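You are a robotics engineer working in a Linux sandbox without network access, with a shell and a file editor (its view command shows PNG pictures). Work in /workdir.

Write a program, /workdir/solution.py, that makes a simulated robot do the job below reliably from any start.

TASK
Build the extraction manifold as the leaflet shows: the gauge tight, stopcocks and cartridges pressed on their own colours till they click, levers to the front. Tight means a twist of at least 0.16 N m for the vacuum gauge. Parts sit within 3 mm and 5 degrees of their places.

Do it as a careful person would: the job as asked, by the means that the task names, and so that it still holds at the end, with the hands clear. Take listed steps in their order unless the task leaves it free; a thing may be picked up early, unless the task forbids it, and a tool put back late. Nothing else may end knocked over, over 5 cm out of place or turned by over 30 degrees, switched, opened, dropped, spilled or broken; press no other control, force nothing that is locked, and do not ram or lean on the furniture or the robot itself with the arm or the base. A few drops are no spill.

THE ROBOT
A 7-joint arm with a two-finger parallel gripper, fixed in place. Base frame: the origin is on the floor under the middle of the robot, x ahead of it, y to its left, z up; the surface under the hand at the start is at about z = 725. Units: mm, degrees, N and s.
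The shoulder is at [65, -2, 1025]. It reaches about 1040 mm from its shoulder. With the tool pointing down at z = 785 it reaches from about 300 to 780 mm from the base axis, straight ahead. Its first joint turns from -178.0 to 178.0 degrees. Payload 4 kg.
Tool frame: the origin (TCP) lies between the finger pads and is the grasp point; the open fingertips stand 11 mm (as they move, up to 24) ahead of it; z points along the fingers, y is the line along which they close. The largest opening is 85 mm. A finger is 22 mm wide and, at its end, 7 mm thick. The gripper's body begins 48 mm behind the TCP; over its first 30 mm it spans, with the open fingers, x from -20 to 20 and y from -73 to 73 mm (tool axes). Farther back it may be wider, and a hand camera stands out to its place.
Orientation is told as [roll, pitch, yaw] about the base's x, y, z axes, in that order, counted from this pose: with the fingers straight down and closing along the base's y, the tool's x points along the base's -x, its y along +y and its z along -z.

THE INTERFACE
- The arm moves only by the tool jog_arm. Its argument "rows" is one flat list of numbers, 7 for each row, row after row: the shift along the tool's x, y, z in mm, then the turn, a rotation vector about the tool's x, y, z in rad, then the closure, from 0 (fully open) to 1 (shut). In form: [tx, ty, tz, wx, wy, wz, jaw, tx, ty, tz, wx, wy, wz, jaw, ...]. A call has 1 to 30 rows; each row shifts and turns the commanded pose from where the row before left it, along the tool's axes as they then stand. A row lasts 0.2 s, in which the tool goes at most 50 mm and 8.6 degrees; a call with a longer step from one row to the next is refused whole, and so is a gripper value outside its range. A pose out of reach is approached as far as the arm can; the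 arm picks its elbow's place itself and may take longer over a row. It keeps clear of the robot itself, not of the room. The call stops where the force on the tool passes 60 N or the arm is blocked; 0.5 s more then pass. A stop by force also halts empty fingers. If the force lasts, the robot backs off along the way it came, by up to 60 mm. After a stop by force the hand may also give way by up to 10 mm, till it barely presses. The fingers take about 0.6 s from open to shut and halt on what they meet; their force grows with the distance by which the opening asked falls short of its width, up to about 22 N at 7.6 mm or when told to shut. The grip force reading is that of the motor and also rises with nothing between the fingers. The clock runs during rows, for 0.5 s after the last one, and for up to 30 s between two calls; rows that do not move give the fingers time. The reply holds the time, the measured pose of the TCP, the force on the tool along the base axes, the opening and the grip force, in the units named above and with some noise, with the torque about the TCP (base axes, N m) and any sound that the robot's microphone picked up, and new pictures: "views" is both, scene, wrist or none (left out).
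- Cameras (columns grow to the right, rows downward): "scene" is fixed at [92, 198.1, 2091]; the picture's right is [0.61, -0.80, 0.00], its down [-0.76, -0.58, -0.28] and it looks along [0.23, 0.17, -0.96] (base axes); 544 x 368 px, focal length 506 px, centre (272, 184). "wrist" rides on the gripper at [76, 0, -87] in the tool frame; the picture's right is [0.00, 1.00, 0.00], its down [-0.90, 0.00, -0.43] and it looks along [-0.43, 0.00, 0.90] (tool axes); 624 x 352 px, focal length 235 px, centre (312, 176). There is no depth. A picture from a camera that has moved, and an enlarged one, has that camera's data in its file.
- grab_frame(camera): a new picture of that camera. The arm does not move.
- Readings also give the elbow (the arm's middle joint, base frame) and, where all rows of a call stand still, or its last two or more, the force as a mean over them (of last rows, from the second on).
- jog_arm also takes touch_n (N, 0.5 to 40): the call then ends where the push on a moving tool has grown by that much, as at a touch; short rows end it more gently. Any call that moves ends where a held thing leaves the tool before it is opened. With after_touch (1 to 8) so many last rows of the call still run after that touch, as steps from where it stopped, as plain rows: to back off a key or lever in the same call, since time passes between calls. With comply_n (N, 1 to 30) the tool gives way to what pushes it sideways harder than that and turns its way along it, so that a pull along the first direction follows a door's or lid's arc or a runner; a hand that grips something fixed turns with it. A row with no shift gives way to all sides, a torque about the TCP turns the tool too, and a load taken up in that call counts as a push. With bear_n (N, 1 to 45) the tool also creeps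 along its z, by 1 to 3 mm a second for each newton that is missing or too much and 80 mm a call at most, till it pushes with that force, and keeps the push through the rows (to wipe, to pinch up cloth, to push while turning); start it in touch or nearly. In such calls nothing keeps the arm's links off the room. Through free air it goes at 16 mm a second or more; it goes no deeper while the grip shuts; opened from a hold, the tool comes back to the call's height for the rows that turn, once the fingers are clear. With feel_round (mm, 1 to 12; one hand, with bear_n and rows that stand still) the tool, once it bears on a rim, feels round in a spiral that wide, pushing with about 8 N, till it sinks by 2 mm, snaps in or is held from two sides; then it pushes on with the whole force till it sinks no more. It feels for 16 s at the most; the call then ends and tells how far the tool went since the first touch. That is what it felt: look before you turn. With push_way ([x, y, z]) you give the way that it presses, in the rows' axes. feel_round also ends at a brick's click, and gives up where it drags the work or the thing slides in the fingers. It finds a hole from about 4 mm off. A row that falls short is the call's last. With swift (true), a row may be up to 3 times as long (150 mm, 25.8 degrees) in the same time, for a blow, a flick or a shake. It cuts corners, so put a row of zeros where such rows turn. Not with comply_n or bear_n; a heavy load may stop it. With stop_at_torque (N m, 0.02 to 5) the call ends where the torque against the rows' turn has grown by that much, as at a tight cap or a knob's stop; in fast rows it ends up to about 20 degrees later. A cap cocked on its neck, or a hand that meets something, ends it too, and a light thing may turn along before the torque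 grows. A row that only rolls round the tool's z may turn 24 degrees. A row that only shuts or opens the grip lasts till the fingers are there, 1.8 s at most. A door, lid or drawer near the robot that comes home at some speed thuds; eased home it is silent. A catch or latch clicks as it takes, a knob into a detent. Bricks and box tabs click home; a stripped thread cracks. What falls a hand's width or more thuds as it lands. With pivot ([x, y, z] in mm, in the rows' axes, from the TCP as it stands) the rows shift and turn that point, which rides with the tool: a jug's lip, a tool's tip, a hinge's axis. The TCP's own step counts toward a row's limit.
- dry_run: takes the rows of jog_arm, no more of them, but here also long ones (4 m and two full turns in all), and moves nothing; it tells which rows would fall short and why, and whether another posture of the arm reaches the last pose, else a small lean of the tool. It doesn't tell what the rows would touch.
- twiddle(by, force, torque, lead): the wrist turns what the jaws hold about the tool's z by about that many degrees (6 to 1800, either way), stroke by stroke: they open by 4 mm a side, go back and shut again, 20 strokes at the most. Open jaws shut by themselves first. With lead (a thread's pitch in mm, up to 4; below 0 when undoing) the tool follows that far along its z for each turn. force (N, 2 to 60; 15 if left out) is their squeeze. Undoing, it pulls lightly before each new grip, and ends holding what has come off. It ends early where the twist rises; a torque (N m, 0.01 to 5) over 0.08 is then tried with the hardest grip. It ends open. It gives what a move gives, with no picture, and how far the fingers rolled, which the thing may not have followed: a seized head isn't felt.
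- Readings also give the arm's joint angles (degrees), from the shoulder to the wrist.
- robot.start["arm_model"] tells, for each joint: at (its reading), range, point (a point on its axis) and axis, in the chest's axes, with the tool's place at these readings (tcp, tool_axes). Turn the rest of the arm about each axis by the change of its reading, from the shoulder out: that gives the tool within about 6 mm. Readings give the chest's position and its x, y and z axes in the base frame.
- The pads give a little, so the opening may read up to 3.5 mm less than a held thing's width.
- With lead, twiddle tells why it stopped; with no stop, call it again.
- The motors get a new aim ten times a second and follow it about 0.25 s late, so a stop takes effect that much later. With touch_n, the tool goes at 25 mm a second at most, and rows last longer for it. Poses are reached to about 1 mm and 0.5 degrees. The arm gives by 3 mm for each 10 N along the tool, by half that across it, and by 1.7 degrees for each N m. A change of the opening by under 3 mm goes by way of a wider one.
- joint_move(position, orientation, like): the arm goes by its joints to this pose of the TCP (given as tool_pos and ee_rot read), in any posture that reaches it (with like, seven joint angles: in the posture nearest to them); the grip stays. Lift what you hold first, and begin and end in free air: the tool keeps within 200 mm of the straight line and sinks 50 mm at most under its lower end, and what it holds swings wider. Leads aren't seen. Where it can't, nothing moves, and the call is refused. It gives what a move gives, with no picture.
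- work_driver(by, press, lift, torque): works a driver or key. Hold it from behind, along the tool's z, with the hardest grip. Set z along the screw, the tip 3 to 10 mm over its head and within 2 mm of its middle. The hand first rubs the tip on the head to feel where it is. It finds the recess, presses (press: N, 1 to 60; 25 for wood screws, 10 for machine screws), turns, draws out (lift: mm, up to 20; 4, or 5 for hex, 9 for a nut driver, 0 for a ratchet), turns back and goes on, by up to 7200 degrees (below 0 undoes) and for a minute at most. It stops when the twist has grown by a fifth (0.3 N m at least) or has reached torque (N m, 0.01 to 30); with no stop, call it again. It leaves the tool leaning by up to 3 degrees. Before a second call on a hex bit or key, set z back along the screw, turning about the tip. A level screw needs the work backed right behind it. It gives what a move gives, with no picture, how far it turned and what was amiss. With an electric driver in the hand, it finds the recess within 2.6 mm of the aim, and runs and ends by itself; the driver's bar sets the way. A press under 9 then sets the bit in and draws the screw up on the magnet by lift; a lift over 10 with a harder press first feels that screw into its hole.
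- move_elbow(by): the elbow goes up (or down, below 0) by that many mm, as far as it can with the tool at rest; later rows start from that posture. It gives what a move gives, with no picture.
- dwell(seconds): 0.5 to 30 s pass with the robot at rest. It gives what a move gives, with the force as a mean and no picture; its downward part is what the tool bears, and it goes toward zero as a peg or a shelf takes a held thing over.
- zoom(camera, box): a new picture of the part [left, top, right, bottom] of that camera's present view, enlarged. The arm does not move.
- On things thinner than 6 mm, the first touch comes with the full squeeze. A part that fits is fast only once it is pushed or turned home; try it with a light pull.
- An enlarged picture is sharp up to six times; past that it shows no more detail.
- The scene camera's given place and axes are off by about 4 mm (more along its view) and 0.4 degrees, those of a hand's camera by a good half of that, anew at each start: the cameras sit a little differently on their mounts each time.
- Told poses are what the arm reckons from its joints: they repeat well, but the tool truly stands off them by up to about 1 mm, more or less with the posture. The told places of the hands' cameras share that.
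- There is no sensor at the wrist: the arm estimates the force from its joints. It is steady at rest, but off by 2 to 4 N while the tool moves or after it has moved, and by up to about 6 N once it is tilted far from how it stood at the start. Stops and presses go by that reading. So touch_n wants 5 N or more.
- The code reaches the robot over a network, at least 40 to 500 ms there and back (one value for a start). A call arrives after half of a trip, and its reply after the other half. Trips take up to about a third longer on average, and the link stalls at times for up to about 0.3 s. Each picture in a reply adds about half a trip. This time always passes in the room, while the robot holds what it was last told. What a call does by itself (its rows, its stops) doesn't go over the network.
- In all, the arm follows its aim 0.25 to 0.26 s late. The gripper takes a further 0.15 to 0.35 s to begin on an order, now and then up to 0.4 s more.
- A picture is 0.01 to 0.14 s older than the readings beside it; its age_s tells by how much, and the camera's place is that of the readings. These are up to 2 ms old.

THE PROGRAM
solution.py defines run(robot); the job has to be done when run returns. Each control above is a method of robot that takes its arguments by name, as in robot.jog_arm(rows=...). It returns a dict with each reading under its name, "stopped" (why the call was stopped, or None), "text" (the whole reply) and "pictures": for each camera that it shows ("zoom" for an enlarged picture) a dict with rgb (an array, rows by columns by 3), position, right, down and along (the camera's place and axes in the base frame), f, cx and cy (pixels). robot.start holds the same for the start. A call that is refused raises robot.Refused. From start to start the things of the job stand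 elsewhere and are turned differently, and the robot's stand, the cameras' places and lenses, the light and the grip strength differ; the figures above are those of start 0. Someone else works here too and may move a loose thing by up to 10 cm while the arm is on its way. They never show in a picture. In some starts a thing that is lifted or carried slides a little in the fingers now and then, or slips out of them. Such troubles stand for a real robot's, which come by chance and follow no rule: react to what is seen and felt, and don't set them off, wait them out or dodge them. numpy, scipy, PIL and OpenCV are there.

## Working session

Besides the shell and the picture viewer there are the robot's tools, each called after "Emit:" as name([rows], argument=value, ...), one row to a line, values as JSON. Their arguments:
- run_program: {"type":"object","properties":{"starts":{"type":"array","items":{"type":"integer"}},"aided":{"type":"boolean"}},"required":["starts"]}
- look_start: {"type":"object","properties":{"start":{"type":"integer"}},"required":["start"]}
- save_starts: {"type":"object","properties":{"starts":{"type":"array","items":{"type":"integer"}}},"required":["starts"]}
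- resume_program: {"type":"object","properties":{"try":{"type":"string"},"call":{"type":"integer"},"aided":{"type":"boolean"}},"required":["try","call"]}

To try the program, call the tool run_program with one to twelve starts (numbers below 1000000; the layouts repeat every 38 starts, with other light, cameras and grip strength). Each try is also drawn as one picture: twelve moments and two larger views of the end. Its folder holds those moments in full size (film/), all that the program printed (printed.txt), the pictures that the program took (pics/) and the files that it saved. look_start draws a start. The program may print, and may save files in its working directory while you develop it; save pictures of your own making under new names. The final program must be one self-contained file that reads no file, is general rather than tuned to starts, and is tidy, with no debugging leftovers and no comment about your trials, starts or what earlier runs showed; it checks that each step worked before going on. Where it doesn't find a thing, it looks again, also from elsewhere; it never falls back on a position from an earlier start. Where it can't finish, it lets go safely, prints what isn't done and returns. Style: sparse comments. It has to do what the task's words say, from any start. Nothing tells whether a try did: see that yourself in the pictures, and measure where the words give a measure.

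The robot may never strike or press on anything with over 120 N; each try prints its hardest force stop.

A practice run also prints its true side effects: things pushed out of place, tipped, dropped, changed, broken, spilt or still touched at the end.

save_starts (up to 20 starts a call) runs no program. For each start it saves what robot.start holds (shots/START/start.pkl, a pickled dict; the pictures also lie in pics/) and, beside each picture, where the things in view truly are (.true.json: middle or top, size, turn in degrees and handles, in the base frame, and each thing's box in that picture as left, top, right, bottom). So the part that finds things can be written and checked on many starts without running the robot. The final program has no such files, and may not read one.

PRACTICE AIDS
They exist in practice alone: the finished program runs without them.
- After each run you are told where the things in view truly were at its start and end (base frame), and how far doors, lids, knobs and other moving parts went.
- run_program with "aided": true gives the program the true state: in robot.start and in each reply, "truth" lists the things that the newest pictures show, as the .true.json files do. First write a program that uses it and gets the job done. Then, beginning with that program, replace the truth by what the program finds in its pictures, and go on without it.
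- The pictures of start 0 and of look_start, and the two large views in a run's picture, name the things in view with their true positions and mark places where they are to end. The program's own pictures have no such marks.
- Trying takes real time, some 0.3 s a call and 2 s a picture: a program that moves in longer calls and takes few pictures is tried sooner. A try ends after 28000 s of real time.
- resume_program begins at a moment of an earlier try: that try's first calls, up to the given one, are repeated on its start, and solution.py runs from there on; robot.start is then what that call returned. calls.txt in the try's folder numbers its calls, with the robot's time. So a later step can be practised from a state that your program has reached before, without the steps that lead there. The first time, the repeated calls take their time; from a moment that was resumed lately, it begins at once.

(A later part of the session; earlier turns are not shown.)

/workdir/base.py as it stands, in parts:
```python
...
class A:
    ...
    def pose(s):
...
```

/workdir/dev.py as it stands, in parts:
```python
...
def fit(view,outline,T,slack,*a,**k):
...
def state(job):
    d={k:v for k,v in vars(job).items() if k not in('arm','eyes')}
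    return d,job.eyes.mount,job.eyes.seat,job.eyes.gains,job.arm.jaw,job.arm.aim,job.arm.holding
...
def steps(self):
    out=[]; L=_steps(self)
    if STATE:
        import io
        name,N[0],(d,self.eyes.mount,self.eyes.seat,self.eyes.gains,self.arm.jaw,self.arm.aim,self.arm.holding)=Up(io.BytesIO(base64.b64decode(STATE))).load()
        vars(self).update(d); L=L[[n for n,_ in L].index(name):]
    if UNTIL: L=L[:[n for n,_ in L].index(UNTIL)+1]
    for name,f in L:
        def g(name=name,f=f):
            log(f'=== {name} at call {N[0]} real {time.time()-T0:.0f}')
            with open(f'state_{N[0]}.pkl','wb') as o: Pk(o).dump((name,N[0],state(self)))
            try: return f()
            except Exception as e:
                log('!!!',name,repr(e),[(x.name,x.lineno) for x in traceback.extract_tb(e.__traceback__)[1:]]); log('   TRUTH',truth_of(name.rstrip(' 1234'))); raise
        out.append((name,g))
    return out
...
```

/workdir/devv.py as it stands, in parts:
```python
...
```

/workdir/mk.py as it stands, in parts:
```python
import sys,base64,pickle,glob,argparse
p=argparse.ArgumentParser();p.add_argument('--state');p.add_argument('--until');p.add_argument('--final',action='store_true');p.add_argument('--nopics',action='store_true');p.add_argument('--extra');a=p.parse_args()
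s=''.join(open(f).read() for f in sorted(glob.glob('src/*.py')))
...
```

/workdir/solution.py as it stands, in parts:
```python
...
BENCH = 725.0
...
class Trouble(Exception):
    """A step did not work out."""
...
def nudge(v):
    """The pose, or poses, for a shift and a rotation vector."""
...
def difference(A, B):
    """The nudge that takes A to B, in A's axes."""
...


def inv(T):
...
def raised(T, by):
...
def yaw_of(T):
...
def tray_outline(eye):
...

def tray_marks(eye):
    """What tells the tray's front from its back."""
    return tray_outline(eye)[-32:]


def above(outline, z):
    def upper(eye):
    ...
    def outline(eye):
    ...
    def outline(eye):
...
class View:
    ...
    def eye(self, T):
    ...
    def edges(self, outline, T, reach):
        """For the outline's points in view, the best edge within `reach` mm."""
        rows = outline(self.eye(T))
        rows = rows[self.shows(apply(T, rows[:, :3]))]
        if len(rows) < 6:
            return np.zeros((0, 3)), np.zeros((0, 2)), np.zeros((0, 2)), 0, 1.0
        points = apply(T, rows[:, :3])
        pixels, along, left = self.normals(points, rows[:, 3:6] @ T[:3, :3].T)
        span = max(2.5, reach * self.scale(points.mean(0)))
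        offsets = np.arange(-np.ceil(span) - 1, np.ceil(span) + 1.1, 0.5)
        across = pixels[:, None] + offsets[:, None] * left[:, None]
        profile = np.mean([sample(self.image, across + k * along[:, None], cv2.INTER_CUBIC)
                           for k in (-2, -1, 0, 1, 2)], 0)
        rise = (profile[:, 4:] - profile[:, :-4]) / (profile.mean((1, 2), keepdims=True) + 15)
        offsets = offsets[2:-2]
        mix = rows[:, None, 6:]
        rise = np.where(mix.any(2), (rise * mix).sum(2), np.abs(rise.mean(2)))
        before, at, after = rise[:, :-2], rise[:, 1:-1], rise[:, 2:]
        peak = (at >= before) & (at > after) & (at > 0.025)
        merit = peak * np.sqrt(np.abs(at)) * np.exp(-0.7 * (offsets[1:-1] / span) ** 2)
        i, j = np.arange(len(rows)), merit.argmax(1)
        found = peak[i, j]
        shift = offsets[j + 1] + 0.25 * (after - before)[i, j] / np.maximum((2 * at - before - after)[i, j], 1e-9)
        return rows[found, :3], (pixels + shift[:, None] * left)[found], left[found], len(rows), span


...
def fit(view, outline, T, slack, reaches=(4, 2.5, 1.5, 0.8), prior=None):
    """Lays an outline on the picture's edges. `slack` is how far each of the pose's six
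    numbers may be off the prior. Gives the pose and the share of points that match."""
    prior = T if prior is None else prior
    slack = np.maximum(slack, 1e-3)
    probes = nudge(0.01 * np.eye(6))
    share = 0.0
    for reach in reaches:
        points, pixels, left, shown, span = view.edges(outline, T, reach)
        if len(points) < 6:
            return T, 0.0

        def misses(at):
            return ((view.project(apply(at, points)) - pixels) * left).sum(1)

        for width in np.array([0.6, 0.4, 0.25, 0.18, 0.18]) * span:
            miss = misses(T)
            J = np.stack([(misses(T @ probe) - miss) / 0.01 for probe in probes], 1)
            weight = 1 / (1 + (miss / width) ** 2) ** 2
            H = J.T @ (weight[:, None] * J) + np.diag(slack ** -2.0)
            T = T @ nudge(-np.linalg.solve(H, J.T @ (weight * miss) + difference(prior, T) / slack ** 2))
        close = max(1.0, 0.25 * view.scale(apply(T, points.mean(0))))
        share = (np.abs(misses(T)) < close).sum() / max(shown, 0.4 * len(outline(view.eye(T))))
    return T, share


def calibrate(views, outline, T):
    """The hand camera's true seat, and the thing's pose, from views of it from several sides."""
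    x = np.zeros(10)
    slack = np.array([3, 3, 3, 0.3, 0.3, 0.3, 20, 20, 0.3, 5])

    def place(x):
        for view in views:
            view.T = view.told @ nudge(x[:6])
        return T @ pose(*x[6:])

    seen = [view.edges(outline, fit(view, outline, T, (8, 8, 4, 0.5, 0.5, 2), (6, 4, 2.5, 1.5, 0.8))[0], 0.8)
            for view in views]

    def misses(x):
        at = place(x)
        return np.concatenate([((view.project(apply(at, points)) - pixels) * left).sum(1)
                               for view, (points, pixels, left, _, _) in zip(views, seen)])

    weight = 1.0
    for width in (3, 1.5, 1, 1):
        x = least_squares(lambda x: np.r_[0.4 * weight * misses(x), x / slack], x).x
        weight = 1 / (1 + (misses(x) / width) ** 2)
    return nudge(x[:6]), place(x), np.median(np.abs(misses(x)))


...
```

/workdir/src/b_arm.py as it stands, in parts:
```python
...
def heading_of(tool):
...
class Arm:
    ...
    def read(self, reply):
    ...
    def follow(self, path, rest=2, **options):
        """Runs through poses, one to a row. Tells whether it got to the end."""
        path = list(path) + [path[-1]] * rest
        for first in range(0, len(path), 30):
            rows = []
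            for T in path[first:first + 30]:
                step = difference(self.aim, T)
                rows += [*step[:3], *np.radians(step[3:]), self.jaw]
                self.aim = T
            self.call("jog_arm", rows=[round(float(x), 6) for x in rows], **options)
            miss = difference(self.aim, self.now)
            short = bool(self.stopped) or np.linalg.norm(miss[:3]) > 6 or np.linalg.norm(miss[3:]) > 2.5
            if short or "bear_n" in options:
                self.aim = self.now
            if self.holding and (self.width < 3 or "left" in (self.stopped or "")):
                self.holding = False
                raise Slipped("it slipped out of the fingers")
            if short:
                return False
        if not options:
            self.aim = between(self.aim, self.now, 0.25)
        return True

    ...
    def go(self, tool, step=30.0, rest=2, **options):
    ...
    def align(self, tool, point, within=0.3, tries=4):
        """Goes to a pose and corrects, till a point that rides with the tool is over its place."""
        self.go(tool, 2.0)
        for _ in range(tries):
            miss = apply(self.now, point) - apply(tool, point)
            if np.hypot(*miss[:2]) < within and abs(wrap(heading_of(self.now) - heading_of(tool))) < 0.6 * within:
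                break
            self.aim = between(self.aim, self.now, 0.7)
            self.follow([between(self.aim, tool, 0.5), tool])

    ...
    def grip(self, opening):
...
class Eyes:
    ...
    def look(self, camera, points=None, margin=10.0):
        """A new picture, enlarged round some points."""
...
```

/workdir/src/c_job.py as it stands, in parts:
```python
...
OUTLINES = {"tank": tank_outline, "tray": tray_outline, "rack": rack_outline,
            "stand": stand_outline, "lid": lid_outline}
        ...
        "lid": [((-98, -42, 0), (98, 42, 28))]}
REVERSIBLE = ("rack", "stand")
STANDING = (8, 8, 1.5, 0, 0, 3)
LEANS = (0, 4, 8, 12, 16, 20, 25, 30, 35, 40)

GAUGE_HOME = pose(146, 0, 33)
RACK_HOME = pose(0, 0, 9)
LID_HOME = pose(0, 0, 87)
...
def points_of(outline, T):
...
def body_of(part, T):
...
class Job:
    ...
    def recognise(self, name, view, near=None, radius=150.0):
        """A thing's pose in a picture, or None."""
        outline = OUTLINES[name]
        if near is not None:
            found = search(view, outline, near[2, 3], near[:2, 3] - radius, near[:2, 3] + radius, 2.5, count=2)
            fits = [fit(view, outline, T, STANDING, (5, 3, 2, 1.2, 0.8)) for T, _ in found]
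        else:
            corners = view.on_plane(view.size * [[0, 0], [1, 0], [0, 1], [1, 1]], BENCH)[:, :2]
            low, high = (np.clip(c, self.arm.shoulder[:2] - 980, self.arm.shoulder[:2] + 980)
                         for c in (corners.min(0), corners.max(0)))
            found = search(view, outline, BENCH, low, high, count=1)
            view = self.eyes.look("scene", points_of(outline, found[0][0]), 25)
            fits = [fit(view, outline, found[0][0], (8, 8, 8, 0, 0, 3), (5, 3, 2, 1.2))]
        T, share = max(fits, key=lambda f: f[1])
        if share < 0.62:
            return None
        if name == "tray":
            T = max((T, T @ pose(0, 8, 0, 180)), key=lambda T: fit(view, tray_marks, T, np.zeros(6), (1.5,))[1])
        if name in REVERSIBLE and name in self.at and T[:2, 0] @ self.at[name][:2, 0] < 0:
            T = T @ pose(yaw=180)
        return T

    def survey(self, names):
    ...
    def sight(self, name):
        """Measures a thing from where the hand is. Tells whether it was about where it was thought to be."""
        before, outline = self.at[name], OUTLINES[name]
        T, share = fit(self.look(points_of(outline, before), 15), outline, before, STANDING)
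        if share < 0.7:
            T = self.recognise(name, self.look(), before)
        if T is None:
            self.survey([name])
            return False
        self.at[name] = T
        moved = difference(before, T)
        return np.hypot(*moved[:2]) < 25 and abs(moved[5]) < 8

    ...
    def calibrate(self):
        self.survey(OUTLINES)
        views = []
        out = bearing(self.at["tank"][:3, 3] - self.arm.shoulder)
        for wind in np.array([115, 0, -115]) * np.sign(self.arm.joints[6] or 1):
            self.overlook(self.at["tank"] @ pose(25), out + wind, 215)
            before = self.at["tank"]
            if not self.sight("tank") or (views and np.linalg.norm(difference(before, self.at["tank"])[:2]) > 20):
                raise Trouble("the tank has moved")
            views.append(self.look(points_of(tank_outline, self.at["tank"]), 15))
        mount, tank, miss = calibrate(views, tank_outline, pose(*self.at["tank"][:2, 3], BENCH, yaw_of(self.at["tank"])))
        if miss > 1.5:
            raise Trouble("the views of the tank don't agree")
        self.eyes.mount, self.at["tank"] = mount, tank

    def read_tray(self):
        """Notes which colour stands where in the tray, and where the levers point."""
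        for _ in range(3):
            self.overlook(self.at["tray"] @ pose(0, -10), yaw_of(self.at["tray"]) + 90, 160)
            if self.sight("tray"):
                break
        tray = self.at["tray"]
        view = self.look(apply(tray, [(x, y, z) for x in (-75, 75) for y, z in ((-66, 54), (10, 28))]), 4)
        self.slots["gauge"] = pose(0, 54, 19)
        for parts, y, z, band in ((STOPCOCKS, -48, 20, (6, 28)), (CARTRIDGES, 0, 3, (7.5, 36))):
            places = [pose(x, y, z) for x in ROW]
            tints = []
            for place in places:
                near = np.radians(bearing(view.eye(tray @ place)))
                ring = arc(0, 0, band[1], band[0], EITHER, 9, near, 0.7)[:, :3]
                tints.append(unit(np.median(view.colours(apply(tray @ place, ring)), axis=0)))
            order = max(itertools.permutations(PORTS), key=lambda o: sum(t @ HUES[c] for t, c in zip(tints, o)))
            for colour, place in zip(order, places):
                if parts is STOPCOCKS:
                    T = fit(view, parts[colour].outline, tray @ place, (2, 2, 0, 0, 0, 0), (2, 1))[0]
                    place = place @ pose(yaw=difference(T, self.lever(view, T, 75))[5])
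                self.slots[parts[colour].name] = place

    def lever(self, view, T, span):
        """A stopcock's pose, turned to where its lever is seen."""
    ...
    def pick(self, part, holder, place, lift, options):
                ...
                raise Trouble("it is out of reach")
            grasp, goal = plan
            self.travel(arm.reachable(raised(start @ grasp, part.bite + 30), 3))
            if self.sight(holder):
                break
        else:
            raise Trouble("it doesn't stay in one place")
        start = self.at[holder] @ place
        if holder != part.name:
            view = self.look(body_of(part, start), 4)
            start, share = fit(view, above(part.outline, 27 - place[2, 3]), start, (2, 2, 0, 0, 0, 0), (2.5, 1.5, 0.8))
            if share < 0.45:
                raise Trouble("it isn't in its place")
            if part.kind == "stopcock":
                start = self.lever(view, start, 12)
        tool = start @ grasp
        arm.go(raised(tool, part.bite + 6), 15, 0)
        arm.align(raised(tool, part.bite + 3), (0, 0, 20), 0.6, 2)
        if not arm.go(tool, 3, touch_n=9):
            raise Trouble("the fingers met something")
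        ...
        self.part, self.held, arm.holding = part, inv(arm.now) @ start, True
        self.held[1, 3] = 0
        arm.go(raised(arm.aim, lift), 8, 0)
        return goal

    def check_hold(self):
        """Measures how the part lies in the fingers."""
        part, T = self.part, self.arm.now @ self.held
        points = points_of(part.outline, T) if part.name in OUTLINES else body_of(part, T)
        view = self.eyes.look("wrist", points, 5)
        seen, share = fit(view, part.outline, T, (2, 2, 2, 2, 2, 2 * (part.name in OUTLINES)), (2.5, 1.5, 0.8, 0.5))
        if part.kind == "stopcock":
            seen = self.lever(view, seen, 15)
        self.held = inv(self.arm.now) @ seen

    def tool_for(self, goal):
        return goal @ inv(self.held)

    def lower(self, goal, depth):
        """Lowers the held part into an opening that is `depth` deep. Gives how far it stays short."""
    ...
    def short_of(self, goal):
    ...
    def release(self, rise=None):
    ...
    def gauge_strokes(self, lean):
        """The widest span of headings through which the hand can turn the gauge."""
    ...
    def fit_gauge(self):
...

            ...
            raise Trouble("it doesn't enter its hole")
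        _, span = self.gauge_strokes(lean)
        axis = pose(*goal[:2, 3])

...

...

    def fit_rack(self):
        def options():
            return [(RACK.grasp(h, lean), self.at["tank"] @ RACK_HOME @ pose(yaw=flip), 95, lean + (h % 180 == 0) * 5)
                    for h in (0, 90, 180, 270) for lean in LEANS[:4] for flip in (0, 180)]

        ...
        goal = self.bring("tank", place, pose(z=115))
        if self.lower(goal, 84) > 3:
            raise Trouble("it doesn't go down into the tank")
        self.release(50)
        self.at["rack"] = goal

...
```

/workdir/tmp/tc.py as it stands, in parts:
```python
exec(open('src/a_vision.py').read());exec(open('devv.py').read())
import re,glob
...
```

```bash
cd /workdir && python3 - <<'E'
import re
def sub(f,a,b,n=1):
    s=open(f).read(); assert a in s,(f,a); open(f,'w').write(s.replace(a,b,n))
V='src/a_vision.py';A='src/b_arm.py';J='src/c_job.py'
# direction-aware share
sub(V,'''            return np.zeros((0, 3)), np.zeros((0, 2)), np.zeros((0, 2)), 0, 1.0''','''            return np.zeros((0, 3)), *np.zeros((3, 0, 2)), 1.0''')
sub(V,'left[found], len(rows), span','left[found], left, span')
sub(V,'''        share = (np.abs(misses(T)) < close).sum() / max(shown, 0.4 * len(outline(view.eye(T))))
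''','''        matched = left[np.abs(misses(T)) < close]
        share = np.linalg.eigvals(np.linalg.solve(shown.T @ shown + 0.1 * np.eye(2), matched.T @ matched)).real.min()
        share *= min(1.0, len(shown) / (0.4 * len(outline(view.eye(T)))))
''')
sub(V,"Gives the pose and the share of points that match.","Gives the pose and the share of edges that match, in the\n    direction where fewest do.")
sub(V,'''def tray_marks(eye):
    """What tells the tray's front from its back."""
    return tray_outline(eye)[-32:]


''','')
sub(V,'''def calibrate(views, outline, T):
    """The hand camera's true seat, and the thing's pose, from views of it from several sides."""
''','''def calibrate(views, poses, outline):
    """The hand camera's true seat, and a thing's pose on the bench, from where it appears in several views."""
    T = pose(*np.mean(poses, 0)[:2, 3], BENCH, yaw_of(poses[0]))
''')
sub(V,'''    seen = [view.edges(outline, fit(view, outline, T, (8, 8, 4, 0.5, 0.5, 2), (6, 4, 2.5, 1.5, 0.8))[0], 0.8)
            for view in views]''','''    seen = [view.edges(outline, fit(view, outline, at, (4, 4, 4, 0.5, 0.5, 2), (2, 1.2, 0.8))[0], 0.8)
            for view, at in zip(views, poses)]''')
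# aim after a touch
sub(A,'''            if short or "bear_n" in options:
                self.aim = self.now
''','''            if "row's line" in (self.stopped or ""):
                self.aim = raised(self.aim, self.now[2, 3] - self.aim[2, 3])
            elif short or "feel_round" in options:
                self.aim = self.now
''')
sub(J,'''        if share < 0.62:
            return None
        if name == "tray":
            T = max((T, T @ pose(0, 8, 0, 180)), key=lambda T: fit(view, tray_marks, T, np.zeros(6), (1.5,))[1])
        if name in REVERSIBLE and name in self.at and T[:2, 0] @ self.at[name][:2, 0] < 0:
            T = T @ pose(yaw=180)
        return T
''','''        if share < 0.5:
            return None
        if name == "tray" and not self.slots:
            return max((T, T @ REVERSED[name]), key=lambda T: fit(view, gauge_outline, T @ GAUGE_SLOT, STANDING)[1])
        if name in REVERSED and name in self.at and T[:2, 0] @ self.at[name][:2, 0] < 0:
            return T @ REVERSED[name]
        return T
''')
sub(J,'REVERSIBLE = ("rack", "stand")','REVERSED = {"rack": pose(yaw=180), "stand": pose(yaw=180), "tray": pose(0, 8, 0, 180)}')
sub(J,'GAUGE_HOME = pose(146, 0, 33)','GAUGE_SLOT = pose(0, 54, 19)\nGAUGE_HOME = pose(146, 0, 33)\nGAUGE_TURN, GAUGE_TRAVEL = 1080, 3.8')
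sub(J,'self.slots["gauge"] = pose(0, 54, 19)','self.slots["gauge"] = GAUGE_SLOT')
sub(J,'if share < 0.7:','if share < 0.55:')
sub(J,'''        views = []
''','''        views, poses = [], []
''')
sub(J,'''        mount, tank, miss = calibrate(views, tank_outline, pose(*self.at["tank"][:2, 3], BENCH, yaw_of(self.at["tank"])))''','''            poses.append(self.at["tank"])
        mount, tank, miss = calibrate(views, poses, tank_outline)''')
# differential hold
sub(J,'''        self.held[1, 3] = 0
        arm.go(raised(arm.aim, lift), 8, 0)
        return goal
''','''        self.held[1, 3] = 0
        view = self.look_at_hold()
        turns = part.name in OUTLINES
        start = fit(view, shown, arm.now @ self.held, (2, 2, 0, 0, 0, 2 * turns), (2, 1.2, 0.6))[0]
        self.held = inv(arm.now) @ start
        self.first_seen = inv(arm.now) @ fit(view, shown, start, (2, 2, 2, 2, 2, 2 * turns), (1.2, 0.8, 0.5))[0]
        self.first_held, self.shown = self.held, shown
        arm.go(raised(arm.aim, lift), 8, 0)
        return goal

    def look_at_hold(self):
        part, T = self.part, self.arm.now @ self.held
        return self.eyes.look("wrist", points_of(part.outline, T) if part.name in OUTLINES else body_of(part, T), 5)
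''')
sub(J,'''        if holder != part.name:
            view = self.look(body_of(part, start), 4)
            start, share = fit(view, above(part.outline, 27 - place[2, 3]), start, (2, 2, 0, 0, 0, 0), (2.5, 1.5, 0.8))
            if share < 0.45:''','''        shown = part.outline
        if holder != part.name:
            shown = above(part.outline, 27 - place[2, 3])
            view = self.look(body_of(part, start), 4)
            start, share = fit(view, shown, start, (2, 2, 0, 0, 0, 0), (2.5, 1.5, 0.8))
            if share < 0.35:''')
s=open(J).read()
a=s.index('        part, T = self.part, self.arm.now @ self.held\n        points ='); b=s.index('    def tool_for')
s=s[:a]+'''        part, now = self.part, self.arm.now
        view = self.look_at_hold()
        seen, share = fit(view, self.shown, now @ self.first_seen, (2, 2, 2, 2, 2, 2 * (part.name in OUTLINES)),
                          (2.5, 1.5, 0.8, 0.5), now @ self.first_held)
        slide = difference(now @ self.first_seen, seen)
        print('slide', part.name, slide.round(2), share)
        if np.linalg.norm(slide[:3]) > 1.5 or np.linalg.norm(slide[3:]) > 2:
            self.held = self.first_held @ nudge(slide)
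        if part.kind == "stopcock":
            self.held = inv(now) @ self.lever(view, now @ self.held, 15)

'''+s[b:]
a=s.index('        _, span = self.gauge_strokes(lean)\n        axis'); b=s.index('    def fit_rack')
s=s[:a]+'''        first, span = self.gauge_strokes(lean)
        grasp = pose(yaw=-heading_of(arm.now)) @ pose(*-goal[:3, 3]) @ raised(self.tool_for(goal), self.short_of(goal))

        def tool(angle, turned):
            sunk = GAUGE_TRAVEL * min(1.0, turned / GAUGE_TURN)
            return raised(pose(*goal[:3, 3], first - angle) @ grasp, -sunk)

        def twist(angle, turned):
            readings = []
            for more in (4, 7, 10):
                arm.go(tool(angle + more, turned), rest=1)
                readings.append(arm.moment[2])
            return np.mean(readings)

        turned = 0.0
        while turned < GAUGE_TURN + 450:
            angles = np.linspace(0, span, int(span / 8) + 2)
            free = arm.follow([raised(tool(a, turned + a), -1) for a in angles], 0, stop_at_torque=0.3)
            angle = span if free else np.clip((first - heading_of(arm.now) + 10) % 360 - 10, 0, span)
            turned += angle
            arm.grip(50)
            if not free:
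                angle = max(0, angle - 25)
                arm.go(tool(angle, turned))
                idle = twist(angle, turned)
                arm.grip(0)
                angle += 10
                tight = twist(angle, turned) - idle
                print('twist', idle, tight, turned)
                if tight > 0.25:
                    break
                arm.grip(50)
            arm.follow([tool(a, turned) for a in np.linspace(angle, 0, int(angle / 8) + 2)])
            arm.align(tool(0, turned), (0, 0, 20), 0.7, 2)
            arm.grip(0)
        self.release(50)

'''+s[b:]
open(J,'w').write(s)
sub(J,'RACK_HOME = pose(0, 0, 9)','RACK_HOME = pose(0, 0, 9)')
sub(J,'''        if self.lower(goal, 84) > 3:
            raise Trouble("it doesn't go down into the tank")
''','''        short = self.lower(goal, 84)
        print('rack short', short)
        if short > 8:
            raise Trouble("it doesn't go down into the tank")
        goal = raised(goal, short)
''')
sub(J,"for h in (0, 90, 180, 270) for lean in LEANS[:4]","for h in (90, 270) for lean in LEANS[:4]")
sub(A,'''            if np.hypot(*miss[:2]) < within and abs(''','''            if np.hypot(*miss[:2]) < within and abs(miss[2]) < 1 and abs(''')
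E
python3 mk.py && echo ok
```

```text
ok
```

Emit:
run_program(starts=[6], aided=true)

```text
start 6: the program crashed; ended at 140 s after 72 calls; force stops 0; side effects: none; picture: runs/010_start6/film.png
truly, at the start (base frame, mm): vacuum tank middle [518.0, -44.0, 771.0], turned -2.0 degrees; grey tube rack middle [422.0, 144.0, 760.0], turned -174.0 degrees; collection tube middle [480.0, 388.0, 763.0], turned -128.0 degrees; collection tube middle [454.0, 355.0, 763.0], turned -128.0 degrees; collection tube middle [429.0, 322.0, 763.0], turned -128.0 degrees; collection tube middle [403.0, 289.0, 763.0], turned -128.0 degrees; manifold lid middle [582.0, 160.0, 739.0], turned -90.0 degrees; red stopcock middle [350.0, -255.0, 762.0], turned -68.0 degrees; red cartridge middle [397.0, -206.0, 763.0], turned -83.0 degrees; yellow stopcock middle [339.0, -169.0, 762.0], turned -103.0 degrees; yellow cartridge middle [407.0, -289.0, 763.0], turned -83.0 degrees; green stopcock middle [356.0, -298.0, 762.0], turned -53.0 degrees; green cartridge middle [391.0, -164.0, 763.0], turned -83.0 degrees; blue stopcock middle [344.0, -212.0, 762.0], turned -93.0 degrees; blue cartridge middle [402.0, -247.0, 763.0], turned -83.0 degrees; vacuum gauge middle [453.0, -220.0, 760.0], turned -83.0 degrees
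truly, at the end (base frame, mm): vacuum tank middle [518.0, -44.0, 771.0], turned -2.0 degrees; grey tube rack middle [422.0, 144.0, 760.0], turned -174.0 degrees; collection tube middle [480.0, 388.0, 763.0], turned -128.0 degrees; collection tube middle [454.0, 355.0, 763.0], turned -128.0 degrees; collection tube middle [429.0, 322.0, 763.0], turned -128.0 degrees; collection tube middle [403.0, 289.0, 763.0], turned -128.0 degrees; manifold lid middle [582.0, 160.0, 739.0], turned -90.0 degrees; yellow stopcock middle [339.0, -169.0, 762.0], turned -103.0 degrees; blue stopcock middle [344.0, -212.0, 762.0], turned -93.0 degrees; vacuum gauge middle [631.0, -49.0, 774.0], turned 15.0 degrees; leaflet middle [814.0, 57.0, 858.0], turned -85.0 degrees; white fittings stand middle [403.0, -226.0, 739.0], turned -83.0 degrees
slide gauge [-0.22  0.12  0.05  0.07  0.03  0.  ] 0.7461399093389294
twist 0.11666666666666665 0.28 1085.2678283078885
Traceback (most recent call last):
  File "solution.py", line 1192, in run
    try: _run(s)
         ~~~~^^^
  File "solution.py", line 1110, in run
    step()
    ~~~~^^
  File "solution.py", line 1179, in g
    with open(f'state_{N[0]}.pkl','wb') as o: Pk(o).dump((name,N[0],state(self)))
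                                              ~~~~~~~~~~^^^^^^^^^^^^^^^^^^^^^^^^^
AttributeError: Can't get local object 'above.<locals>.upper'
```

```bash
cd /workdir && d=$(ls -d runs/*|tail -1); cut -c1-200 $d/log.txt | tr -s ' ' | grep -v travel; ls $d/*.pkl
cat > ed.py <<'E'
V='src/a_vision.py';A='src/b_arm.py';J='src/c_job.py'
def sub(f,a,b,n=1):
    s=open(f).read(); assert a in s,(f,a); open(f,'w').write(s.replace(a,b,n))
def span(f,a,b,new):
    s=open(f).read(); i=s.index(a); j=s.index(b,i) if b else len(s); open(f,'w').write(s[:i]+new+s[j:])
E
python3 - <<'E'
from ed import *
sub('dev.py',"if k not in('arm','eyes')","if k not in('arm','eyes','shown')")
sub('dev.py',"        vars(self).update(d); L=","        if AT: name=AT; self.arm.aim=self.arm.now; self.arm.jaw=1-self.arm.width/85\n        vars(self).update(d); L=")
sub('mk.py',"a=p.parse_args()","p.add_argument('--at');a=p.parse_args()")
sub('mk.py',"\\nUNTIL=","\\nAT={a.at!r}\\nUNTIL=")
E
```

```text
=== camera check at call 0 real 0
 fit1 tank_outline recognise<survey share 0.83 d[-0.73 0.07 -1.17 -0. -0. 1.65] -> [490.93 -44.08 723.83 -2.35 0. ]
 fit2 tray_outline recognise<survey share 0.69 d[ 1.67 1.4 -3.39 0. 0. 1.44] -> [ 406.23 -228.71 721.61 -82.56 0. ]
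 fit3 gauge_outline recognise<survey share 0.97 d[ 0.1 0.09 0.07 0. -0. -0. ] -> [ 459.87 -221.79 740.68 -82.56 0. ]
 fit4 gauge_outline recognise<survey share 0.13 d[-1.53 2.08 0.04 -0. -0. -0. ] -> [ 358.75 -236.45 740.65 97.44 0. ]
 fit5 rack_outline recognise<survey share 0.88 d[-0.37 1.09 -0.61 0. -0. 1.77] -> [428.21 142.87 724.39 5.77 0. ]
 fit6 stand_outline recognise<survey share 0.67 d[-3.04 2.39 5.25 0. -0. 0.34] -> [445.9 335.89 730.25 52.34 0. ]
 fit7 lid_outline recognise<survey share 0.90 d[-1.59 1.57 -2.72 -0. -0. 1.76] -> [589.28 158.34 722.28 -90.24 0. ]
 fit8 tank_outline sight<calibrate share 0.83 d[-1.34 3.14 -0.8 0. -0. 0.17] -> [489.72 -40.89 724.2 -2.18 0. ]
 fit9 tank_outline sight<calibrate share 0.03 d[-1.65 1.41 -0.16 0. -0. -0.08] -> [488.13 -39.42 724.04 -2.26 0. ]
 fit10 tank_outline recognise<sight share 0.98 d[ 0.46 -0.85 -0.16 0. 0. 1.78] -> [482.62 -39.26 724.04 -2.22 0. ]
 fit11 tank_outline recognise<sight share 0.09 d[ 0.6 -0.06 -0.25 0. 0. 1.78] -> [462.81 -38.49 723.95 -2.22 0. ]
 fit12 tank_outline sight<calibrate share 0.04 d[ 1.82 0.39 0.28 0. 0. -0.08] -> [484.45 -38.95 724.33 -2.31 0. ]
 fit13 tank_outline recognise<sight share 0.92 d[-0.97 0.4 0.31 -0. -0. 1.65] -> [484.17 -46.3 724.35 -2.35 0. ]
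 fit14 tank_outline recognise<sight share 0.17 d[-0.78 1.88 0.25 -0. 0. 1.64] -> [509.47 -47.33 724.29 -2.36 0. ]
 fit15 tank_outline calibrate<calibrate share 0.92 d[ 0.26 0.24 -0.13 0.15 -0.28 -0.1 ] -> [489.99 -40.66 724.07 -2.28 0.32]
 fit16 tank_outline calibrate<calibrate share 1.00 d[ 0.04 0.03 0.11 -0. -0.03 -0.02] -> [482.66 -39.23 724.15 -2.25 0.03]
 fit17 tank_outline calibrate<calibrate share 0.92 d[ 0.16 -0.39 -0.07 -0.23 -0.18 0.11] -> [484.31 -46.7 724.29 -2.24 0.29]
=== tray at call 17 real 23
 fit18 tray_outline sight<read_tray share 0.25 d[-2.56 -1.53 -0.23 0. 0. 0.12] -> [ 404.38 -226.37 724.77 -82.44 0. ]
 fit19 tray_outline recognise<sight share 0.76 d[ 0.95 1.32 -0.28 0. 0. -2.48] -> [ 400.19 -226.91 724.72 -82.48 0. ]
 fit20 tray_outline recognise<sight share 0.62 d[ 0.02 -1.9 -0.22 -0. -0. -2.48] -> [ 408.09 -225.86 724.78 97.52 0. ]
 fit21 gauge_outline recognise<sight share 1.00 d[-0.09 -0.06 0.41 -0. -0. -1.76] -> [ 453.65 -219.76 744.13 -84.24 0. ]
 fit22 gauge_outline recognise<sight share 0.07 d[-0.16 2.68 0.14 -0. -0. -0. ] -> [ 351.95 -233.44 743.86 97.52 0. ]
 fit23 stopcock_outline read_tray<g share 0.79 d[-0.16 -0.3 -0. -0. 0. 0. ] -> [ 344.04 -170.61 744.72 -82.48 0. ]
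 fit24 lever_outline lever<read_tray share 0.50 d[-0. -0. 0. 0. -0. 0.35] -> [ 344.04 -170.61 744.72 -101.63 0. ]
 fit25 stopcock_outline read_tray<g share 0.64 d[-0.15 -0.49 -0. -0. 0. 0. ] -> [ 349.35 -212.29 744.72 -82.48 0. ]
 fit26 lever_outline lever<read_tray share 0.50 d[-0. 0. -0. -0. -0. -0.32] -> [ 349.35 -212.29 744.72 -93.29 0. ]
 fit27 stopcock_outline read_tray<g share 0.76 d[-0.01 -0.42 -0. -0. -0. 0. ] -> [ 354.93 -254.06 744.72 -82.48 0. ]
 fit28 lever_outline lever<read_tray share 0.50 d[-0. -0. 0. -0. -0. 0.22] -> [ 354.93 -254.06 744.72 -67.26 0. ]
 fit29 stopcock_outline read_tray<g share 0.65 d[ 0.24 -0.61 -0. -0. -0. 0. ] -> [ 360.28 -295.96 744.72 -82.48 0. ]
 fit30 lever_outline lever<read_tray share 0.50 d[-0. 0. -0. -0. -0. -0.24] -> [ 360.28 -295.96 744.72 -54.22 0. ]
=== gauge at call 21 real 27
 fit31 tray_outline sight<pick share 0.70 d[ 0.05 -0.26 -1. 0. -0. -0.01] -> [ 399.94 -226.99 723.72 -82.48 0. ]
 fit32 above pick<fit_gauge share 0.81 d[ 0.87 -0.2 0. -0. -0. -0. ] -> [ 453.39 -220.82 742.72 -82.48 0. ]
#25 28.7 2 pick<fit_gauge [453.1,-220.1,803.2] [-0.1,0.1,-142.6] F[-1.0,1.0,0.5] M0.3 w52.4 j-9,104,59 
#26 30.1 4 align<pick [453.4,-220.9,800.0] [0.0,0.1,-142.6] F[-0.4,2.2,0.1] M0.32 w52.0 j-9,104,59 
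#27 32.0 7 pick<fit_gauge {'touch_n': 9} [453.7,-220.8,785.9] [0.0,0.1,-142.6] F[-1.1,2.0,1.0] M0.3 w52.0 j-9,104,59 
#28 33.9 2 grip<pick [453.8,-220.8,786.1] [0.1,0.1,-142.6] F[-1.7,1.5,-0.1] M0.22 w39.6 j-9,104,59 
 fit33 above pick<fit_gauge share 0.63 d[ 0.29 -0.27 0. -0. -0. -0. ] -> [ 453.35 -221.39 742.72 -82.48 0. ]
 fit34 above pick<fit_gauge share 0.76 d[-0.41 0.47 0.73 0.07 0.21 -0. ] -> [ 453.76 -220.92 743.45 -82.48 0.22]
#30 35.1 2 pick<fit_gauge [453.6,-220.7,800.9] [0.1,0.1,-142.6] F[-0.9,0.2,-2.9] M0.01 w39.6 j-9,104,59 
 fit35 tank_outline sight<bring share 0.92 d[-0.06 -0.07 0.35 -0. -0. -0.05] -> [485.59 -42.41 725.34 -2.28 0. ]
 fit36 above check_hold<check_hold share 0.75 d[-0.22 0.12 0.05 0.07 0.03 0. ] -> [630.38 -46.97 843.4 15.32 0.42]
 HOLD gauge tip moved [0. 0. 0.] turn [-0. 0. 0.] mid [631.18 -47.33 858.62] tilt 0.2 truth ([629.0, -47.0, 860.0], 15.0, 0, [843.0, 876.0])
#34 41.7 6 lower<fit_gauge [630.3,-47.7,818.1] [0.2,0.1,-44.8] F[0.4,1.7,-1.2] M0.16 w39.6 j-33,76,119 
#35 43.3 5 align<lower [630.8,-47.7,813.1] [0.2,0.1,-44.8] F[-0.2,0.6,-0.4] M0.16 w39.6 j-33,76,119 
#36 46.8 13 lower<fit_gauge {'touch_n': 7} [631.7,-48.2,804.2] [0.3,0.0,-44.9] F[-0.4,0.7,0.1] M0.29 w39.6 j-33,76,119 stopped in row 13: the force on the tool changed by as much as was asked; the com
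#37 53.4 30 fit_gauge<g {'stop_at_torque': 0.3} [631.3,-47.4,803.4] [-0.1,-0.3,89.5] F[1.1,4.5,-2.6] M0.15 w39.6 j24,78,-70 
#38 55.5 7 fit_gauge<g {'stop_at_torque': 0.3} [631.7,-48.2,803.3] [0.1,-0.2,34.9] F[2.6,2.4,-2.1] M0.3 w39.6 j37,78,-116 
#39 56.7 2 grip<fit_gauge [630.8,-48.9,803.2] [0.0,-0.1,35.2] F[-0.5,0.3,-1.6] M0.15 w50.4 j37,78,-116 
#40 63.3 30 fit_gauge<g [631.8,-47.8,804.3] [0.3,0.1,-99.0] F[1.0,1.0,-1.8] M-0.01 w50.4 j-20,76,73 
#41 65.7 9 fit_gauge<g [631.0,-47.6,804.5] [0.0,-0.1,-44.6] F[0.7,0.3,1.0] M0.1 w50.4 j-33,76,119 
#42 66.9 3 align<fit_gauge [631.0,-47.7,803.7] [0.0,-0.1,-44.7] F[-0.1,0.5,1.1] M0.12 w50.4 j-33,76,119 
#43 69.0 2 grip<fit_gauge [630.9,-47.9,803.8] [0.0,-0.1,-44.7] F[-1.6,1.4,1.1] M0.12 w40.0 j-33,76,119 
#44 75.6 30 fit_gauge<g {'stop_at_torque': 0.3} [631.5,-49.1,802.6] [-0.2,-0.1,89.5] F[1.1,1.2,-1.1] M0.14 w40.0 j24,78,-70 
#45 77.6 7 fit_gauge<g {'stop_at_torque': 0.3} [630.9,-48.8,802.6] [-0.1,-0.1,35.1] F[0.0,0.4,-1.2] M0.18 w40.0 j37,78,-116 
#46 79.0 2 grip<fit_gauge [630.9,-48.9,802.7] [-0.1,-0.1,35.1] F[-0.2,0.6,-0.9] M0.24 w50.8 j37,78,-116 
#47 85.6 30 fit_gauge<g [631.6,-47.9,804.1] [0.2,-0.1,-99.4] F[-0.2,0.6,-1.3] M0.19 w50.8 j-20,76,72 
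#48 88.0 9 fit_gauge<g [631.1,-47.6,804.0] [0.2,0.0,-44.9] F[-2.0,0.9,-1.8] M0.15 w50.8 j-33,76,119 
#49 89.2 3 align<fit_gauge [630.7,-47.6,803.0] [0.2,0.0,-44.9] F[-2.4,1.2,-0.3] M0.14 w50.8 j-33,76,118 
#50 91.0 2 grip<fit_gauge [630.6,-47.7,803.1] [0.2,0.0,-44.9] F[-2.9,1.6,-0.3] M0.06 w39.6 j-33,76,118 
#51 101.2 30 fit_gauge<g {'stop_at_torque': 0.3} [631.3,-49.4,802.2] [0.0,-0.1,89.6] F[0.5,1.0,-0.8] M0.18 w39.6 j24,77,-70 
#52 103.2 7 fit_gauge<g {'stop_at_torque': 0.3} [630.5,-48.8,802.0] [0.1,-0.1,34.9] F[-1.0,0.9,-1.8] M-0.01 w39.6 j36,78,-116 
#53 104.6 2 grip<fit_gauge [630.5,-48.8,802.0] [0.1,-0.1,34.9] F[0.0,1.0,-1.2] M0.1 w49.6 j36,78,-116 
#54 111.2 30 fit_gauge<g [630.5,-47.8,803.2] [0.3,0.0,-99.5] F[-1.8,2.1,0.1] M0.15 w49.6 j-20,77,72 
#55 113.6 9 fit_gauge<g [630.8,-47.6,803.3] [0.3,0.2,-44.9] F[-0.6,-0.3,-2.0] M0.08 w49.6 j-33,76,119 
#56 114.8 3 align<fit_gauge [630.8,-47.6,803.4] [0.3,0.2,-44.9] F[-0.5,-0.1,-1.6] M0.13 w49.6 j-33,76,119 
#57 116.2 4 align<fit_gauge [630.9,-48.3,801.3] [-0.2,0.3,-44.9] F[-0.9,1.0,0.0] M0.22 w49.6 j-33,76,119 
#58 117.6 2 grip<fit_gauge [631.2,-47.8,801.5] [-0.1,0.3,-44.9] F[0.1,1.5,-1.5] M0.18 w39.6 j-33,76,119 
#59 124.2 30 fit_gauge<g {'stop_at_torque': 0.3} [631.4,-49.0,800.3] [0.0,0.0,89.7] F[-1.0,0.4,-1.5] M0.33 w39.6 j24,77,-70 
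#60 125.5 7 fit_gauge<g {'stop_at_torque': 0.3} [631.3,-48.6,800.3] [0.2,0.3,69.9] F[-1.0,2.7,-0.1] M-0.11 w39.6 j28,77,-87 stopped in row 4: the torque grew by the amount asked; the commanded pose is
#61 126.9 2 grip<fit_gauge [631.4,-48.6,800.4] [0.1,0.3,70.4] F[-0.9,1.2,-0.6] M0.17 w50.8 j28,77,-86 
#62 128.7 6 fit_gauge<g [631.4,-49.3,800.4] [-0.1,0.2,95.3] F[-0.8,-0.1,-3.0] M0.21 w50.8 j22,78,-65 
#63 129.7 2 twist<fit_gauge [631.1,-48.8,799.8] [0.1,-0.3,91.3] F[-0.4,1.7,-1.9] M0.05 w50.4 j23,77,-68 
#64 130.7 2 twist<fit_gauge [632.2,-49.1,800.6] [-0.1,0.0,88.0] F[-0.2,0.8,-0.9] M0.19 w50.4 j24,77,-71 
#65 131.7 2 twist<fit_gauge [631.7,-49.6,800.4] [0.2,0.3,84.8] F[-0.2,1.6,-1.2] M0.11 w50.4 j25,77,-74 
#66 133.6 2 grip<fit_gauge [631.4,-49.5,800.6] [0.3,0.3,84.8] F[-0.9,1.0,-2.1] M0.12 w40.0 j25,77,-74 
#67 134.6 2 twist<fit_gauge [631.3,-49.5,800.6] [0.3,0.2,81.6] F[-0.1,1.0,-1.2] M0.53 w40.0 j26,77,-77 
#68 135.6 2 twist<fit_gauge [631.3,-49.5,800.6] [0.3,0.3,78.7] F[-0.7,2.3,0.1] M0.36 w40.0 j26,77,-79 
#69 136.6 2 twist<fit_gauge [631.3,-48.6,800.5] [0.0,-0.1,75.1] F[0.0,2.0,-2.2] M0.3 w39.6 j27,78,-82 
#70 137.9 2 grip<release [631.5,-48.8,800.7] [-0.1,-0.1,74.6] F[-0.1,0.9,-1.4] M0.15 w51.6 j27,78,-82 
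#71 138.9 2 release<fit_gauge [631.0,-48.8,815.6] [-0.1,-0.1,74.6] F[0.3,1.3,-1.1] M-0.03 w51.6 j27,77,-83 
#72 140.3 4 release<fit_gauge [631.3,-49.4,865.7] [-0.1,-0.1,74.6] F[-1.9,2.3,-1.0] M0.17 w51.6 j29,74,-84 
=== rack at call 72 real 110
END real 110
runs/010_start6/state_0.pkl
runs/010_start6/state_17.pkl
runs/010_start6/state_21.pkl
runs/010_start6/state_72.pkl
```

```bash
cd /workdir && python3 mk.py --state runs/010_start6/state_21.pkl --at rack && echo ok
```

```text
ok
```

Emit:
resume_program(try="010_start6", call=72, aided=true)

```text
start 6: the program ran to its end; ended at 680 s after 358 calls; force stops 0; side effects: none; picture: runs/011_start6/film.png
truly, at the start (base frame, mm): vacuum tank middle [518.0, -44.0, 771.0], turned -2.0 degrees; grey tube rack middle [422.0, 144.0, 760.0], turned -174.0 degrees; collection tube middle [480.0, 388.0, 763.0], turned -128.0 degrees; collection tube middle [454.0, 355.0, 763.0], turned -128.0 degrees; collection tube middle [429.0, 322.0, 763.0], turned -128.0 degrees; collection tube middle [403.0, 289.0, 763.0], turned -128.0 degrees; manifold lid middle [582.0, 160.0, 739.0], turned -90.0 degrees; red stopcock middle [350.0, -255.0, 762.0], turned -68.0 degrees; red cartridge middle [397.0, -206.0, 763.0], turned -83.0 degrees; yellow stopcock middle [339.0, -169.0, 762.0], turned -103.0 degrees; yellow cartridge middle [407.0, -289.0, 763.0], turned -83.0 degrees; green stopcock middle [356.0, -298.0, 762.0], turned -53.0 degrees; green cartridge middle [391.0, -164.0, 763.0], turned -83.0 degrees; blue stopcock middle [344.0, -212.0, 762.0], turned -93.0 degrees; blue cartridge middle [402.0, -247.0, 763.0], turned -83.0 degrees; vacuum gauge middle [453.0, -220.0, 760.0], turned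 -83.0 degrees
truly, at the end (base frame, mm): vacuum tank middle [518.0, -44.0, 771.0], turned -2.0 degrees; grey tube rack middle [486.0, -43.0, 773.0], turned 178.0 degrees; manifold lid middle [485.0, -43.0, 826.0], turned -2.0 degrees; red stopcock middle [422.0, -45.0, 849.0], turned 0.0 degrees; red cartridge middle [423.0, -40.0, 893.0], turned -69.0 degrees; yellow stopcock middle [463.0, -46.0, 849.0], turned -18.0 degrees; yellow cartridge middle [465.0, -41.0, 893.0], turned -68.0 degrees; green stopcock middle [506.0, -48.0, 849.0], turned 0.0 degrees; green cartridge middle [507.0, -43.0, 893.0], turned -68.0 degrees; blue stopcock middle [548.0, -50.0, 849.0], turned -1.0 degrees; blue cartridge middle [549.0, -45.0, 893.0], turned -68.0 degrees; vacuum gauge middle [631.0, -49.0, 774.0], turned 15.0 degrees; leaflet middle [814.0, 57.0, 858.0], turned -85.0 degrees; white fittings stand middle [403.0, -226.0, 739.0], turned -83.0 degrees
slide rack [-0.01  0.3   0.05  0.13 -0.07 -0.07] 0.5345157433355835
rack short 4.755267210928423
slide tube [-0.07  0.03  0.12  0.05  0.06  0.  ] 0.6498653924915276
slide tube [ 0.03 -0.15 -0.14  0.03 -0.07 -0.  ] 0.7263577872367841
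slide tube [ 0.18 -0.27 -0.09 -0.08 -0.03  0.  ] 0.614360992909419
slide tube [-0.15 -0.08  0.16 -0.01  0.13  0.  ] 0.6779802640873185
slide lid [-0.3   0.01 -0.05  0.02  0.23  0.06] 0.9838095663711267
slide lid [-0.24 -0.02 -0.01  0.02  0.14  0.08] 0.9402815080496347
slide red stopcock [-0.16 -0.44 -0.5  -0.24  0.11 -0.  ] 0.5913613746773105
short -0.5189280371660061
short -0.5189280371660061
short -0.5189280371660061
short -0.5189280371660061
short -0.6171443336030507
short -4.517940563991715
slide yellow stopcock [-0.05  0.74  2.02 -2.66 -0.17  0.  ] 0.46880855028262014
short 2.0437703330676413
short 2.0481705227036855
short 2.0486073852341633
short 2.0491597415308433
short 1.7536752395386657
short -1.9463247604613798
slide green stopcock [-0.21  0.33  0.39 -0.11  0.13 -0.  ] 0.5480585503146329
short -0.24385279931300374
short -0.24385279931300374
short -0.24385279931300374
short -0.24344977122018463
short -0.3423638147677366
short -2.4423638147677593
slide blue stopcock [-0.01  1.8   1.75  0.35 -0.13  0.  ] 0.44970273033613195
short 1.8062959999383565
short 1.8062959999383565
short 1.8041729035389835
short 1.8023046902644637
short 1.6010345947730684
short -3.0984817805306193
slide red cartridge [ 0.2  -0.34  0.05 -0.2  -0.14  0.  ] 0.9799336691547226
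short 3.3517905813906737
short -1.2478550403741338
short -1.445251882569778
short -1.4466709685555088
short -1.6430030871413237
short -2.641708686103925
slide yellow cartridge [-0.44  0.16  0.01  0.04  0.1   0.  ] 0.9288835133056824
short 2.1211469725300276
short -0.6739345257317382
short -0.9729346318491707
short -0.9717016412037083
short -1.17170164120364
short -1.571701641203731
slide green cartridge [ 0.07 -0.11  0.13 -0.06  0.04 -0.  ] 0.8764229552518021
short 3.189066999220586
short -0.6094589997363755
short -0.8084804774223358
short -1.0084804774223812
short -1.3068144419206646
short -2.305821103598305
slide blue cartridge [-0.05 -0.26  0.41 -0.14 -0.12  0.  ] 0.9656993080206825
short 3.521465906152912
short -0.37844580829505503
short -0.5738447046816191
short -0.6738447046816418
short -0.5738447046816191
short -0.9695486583733555
```

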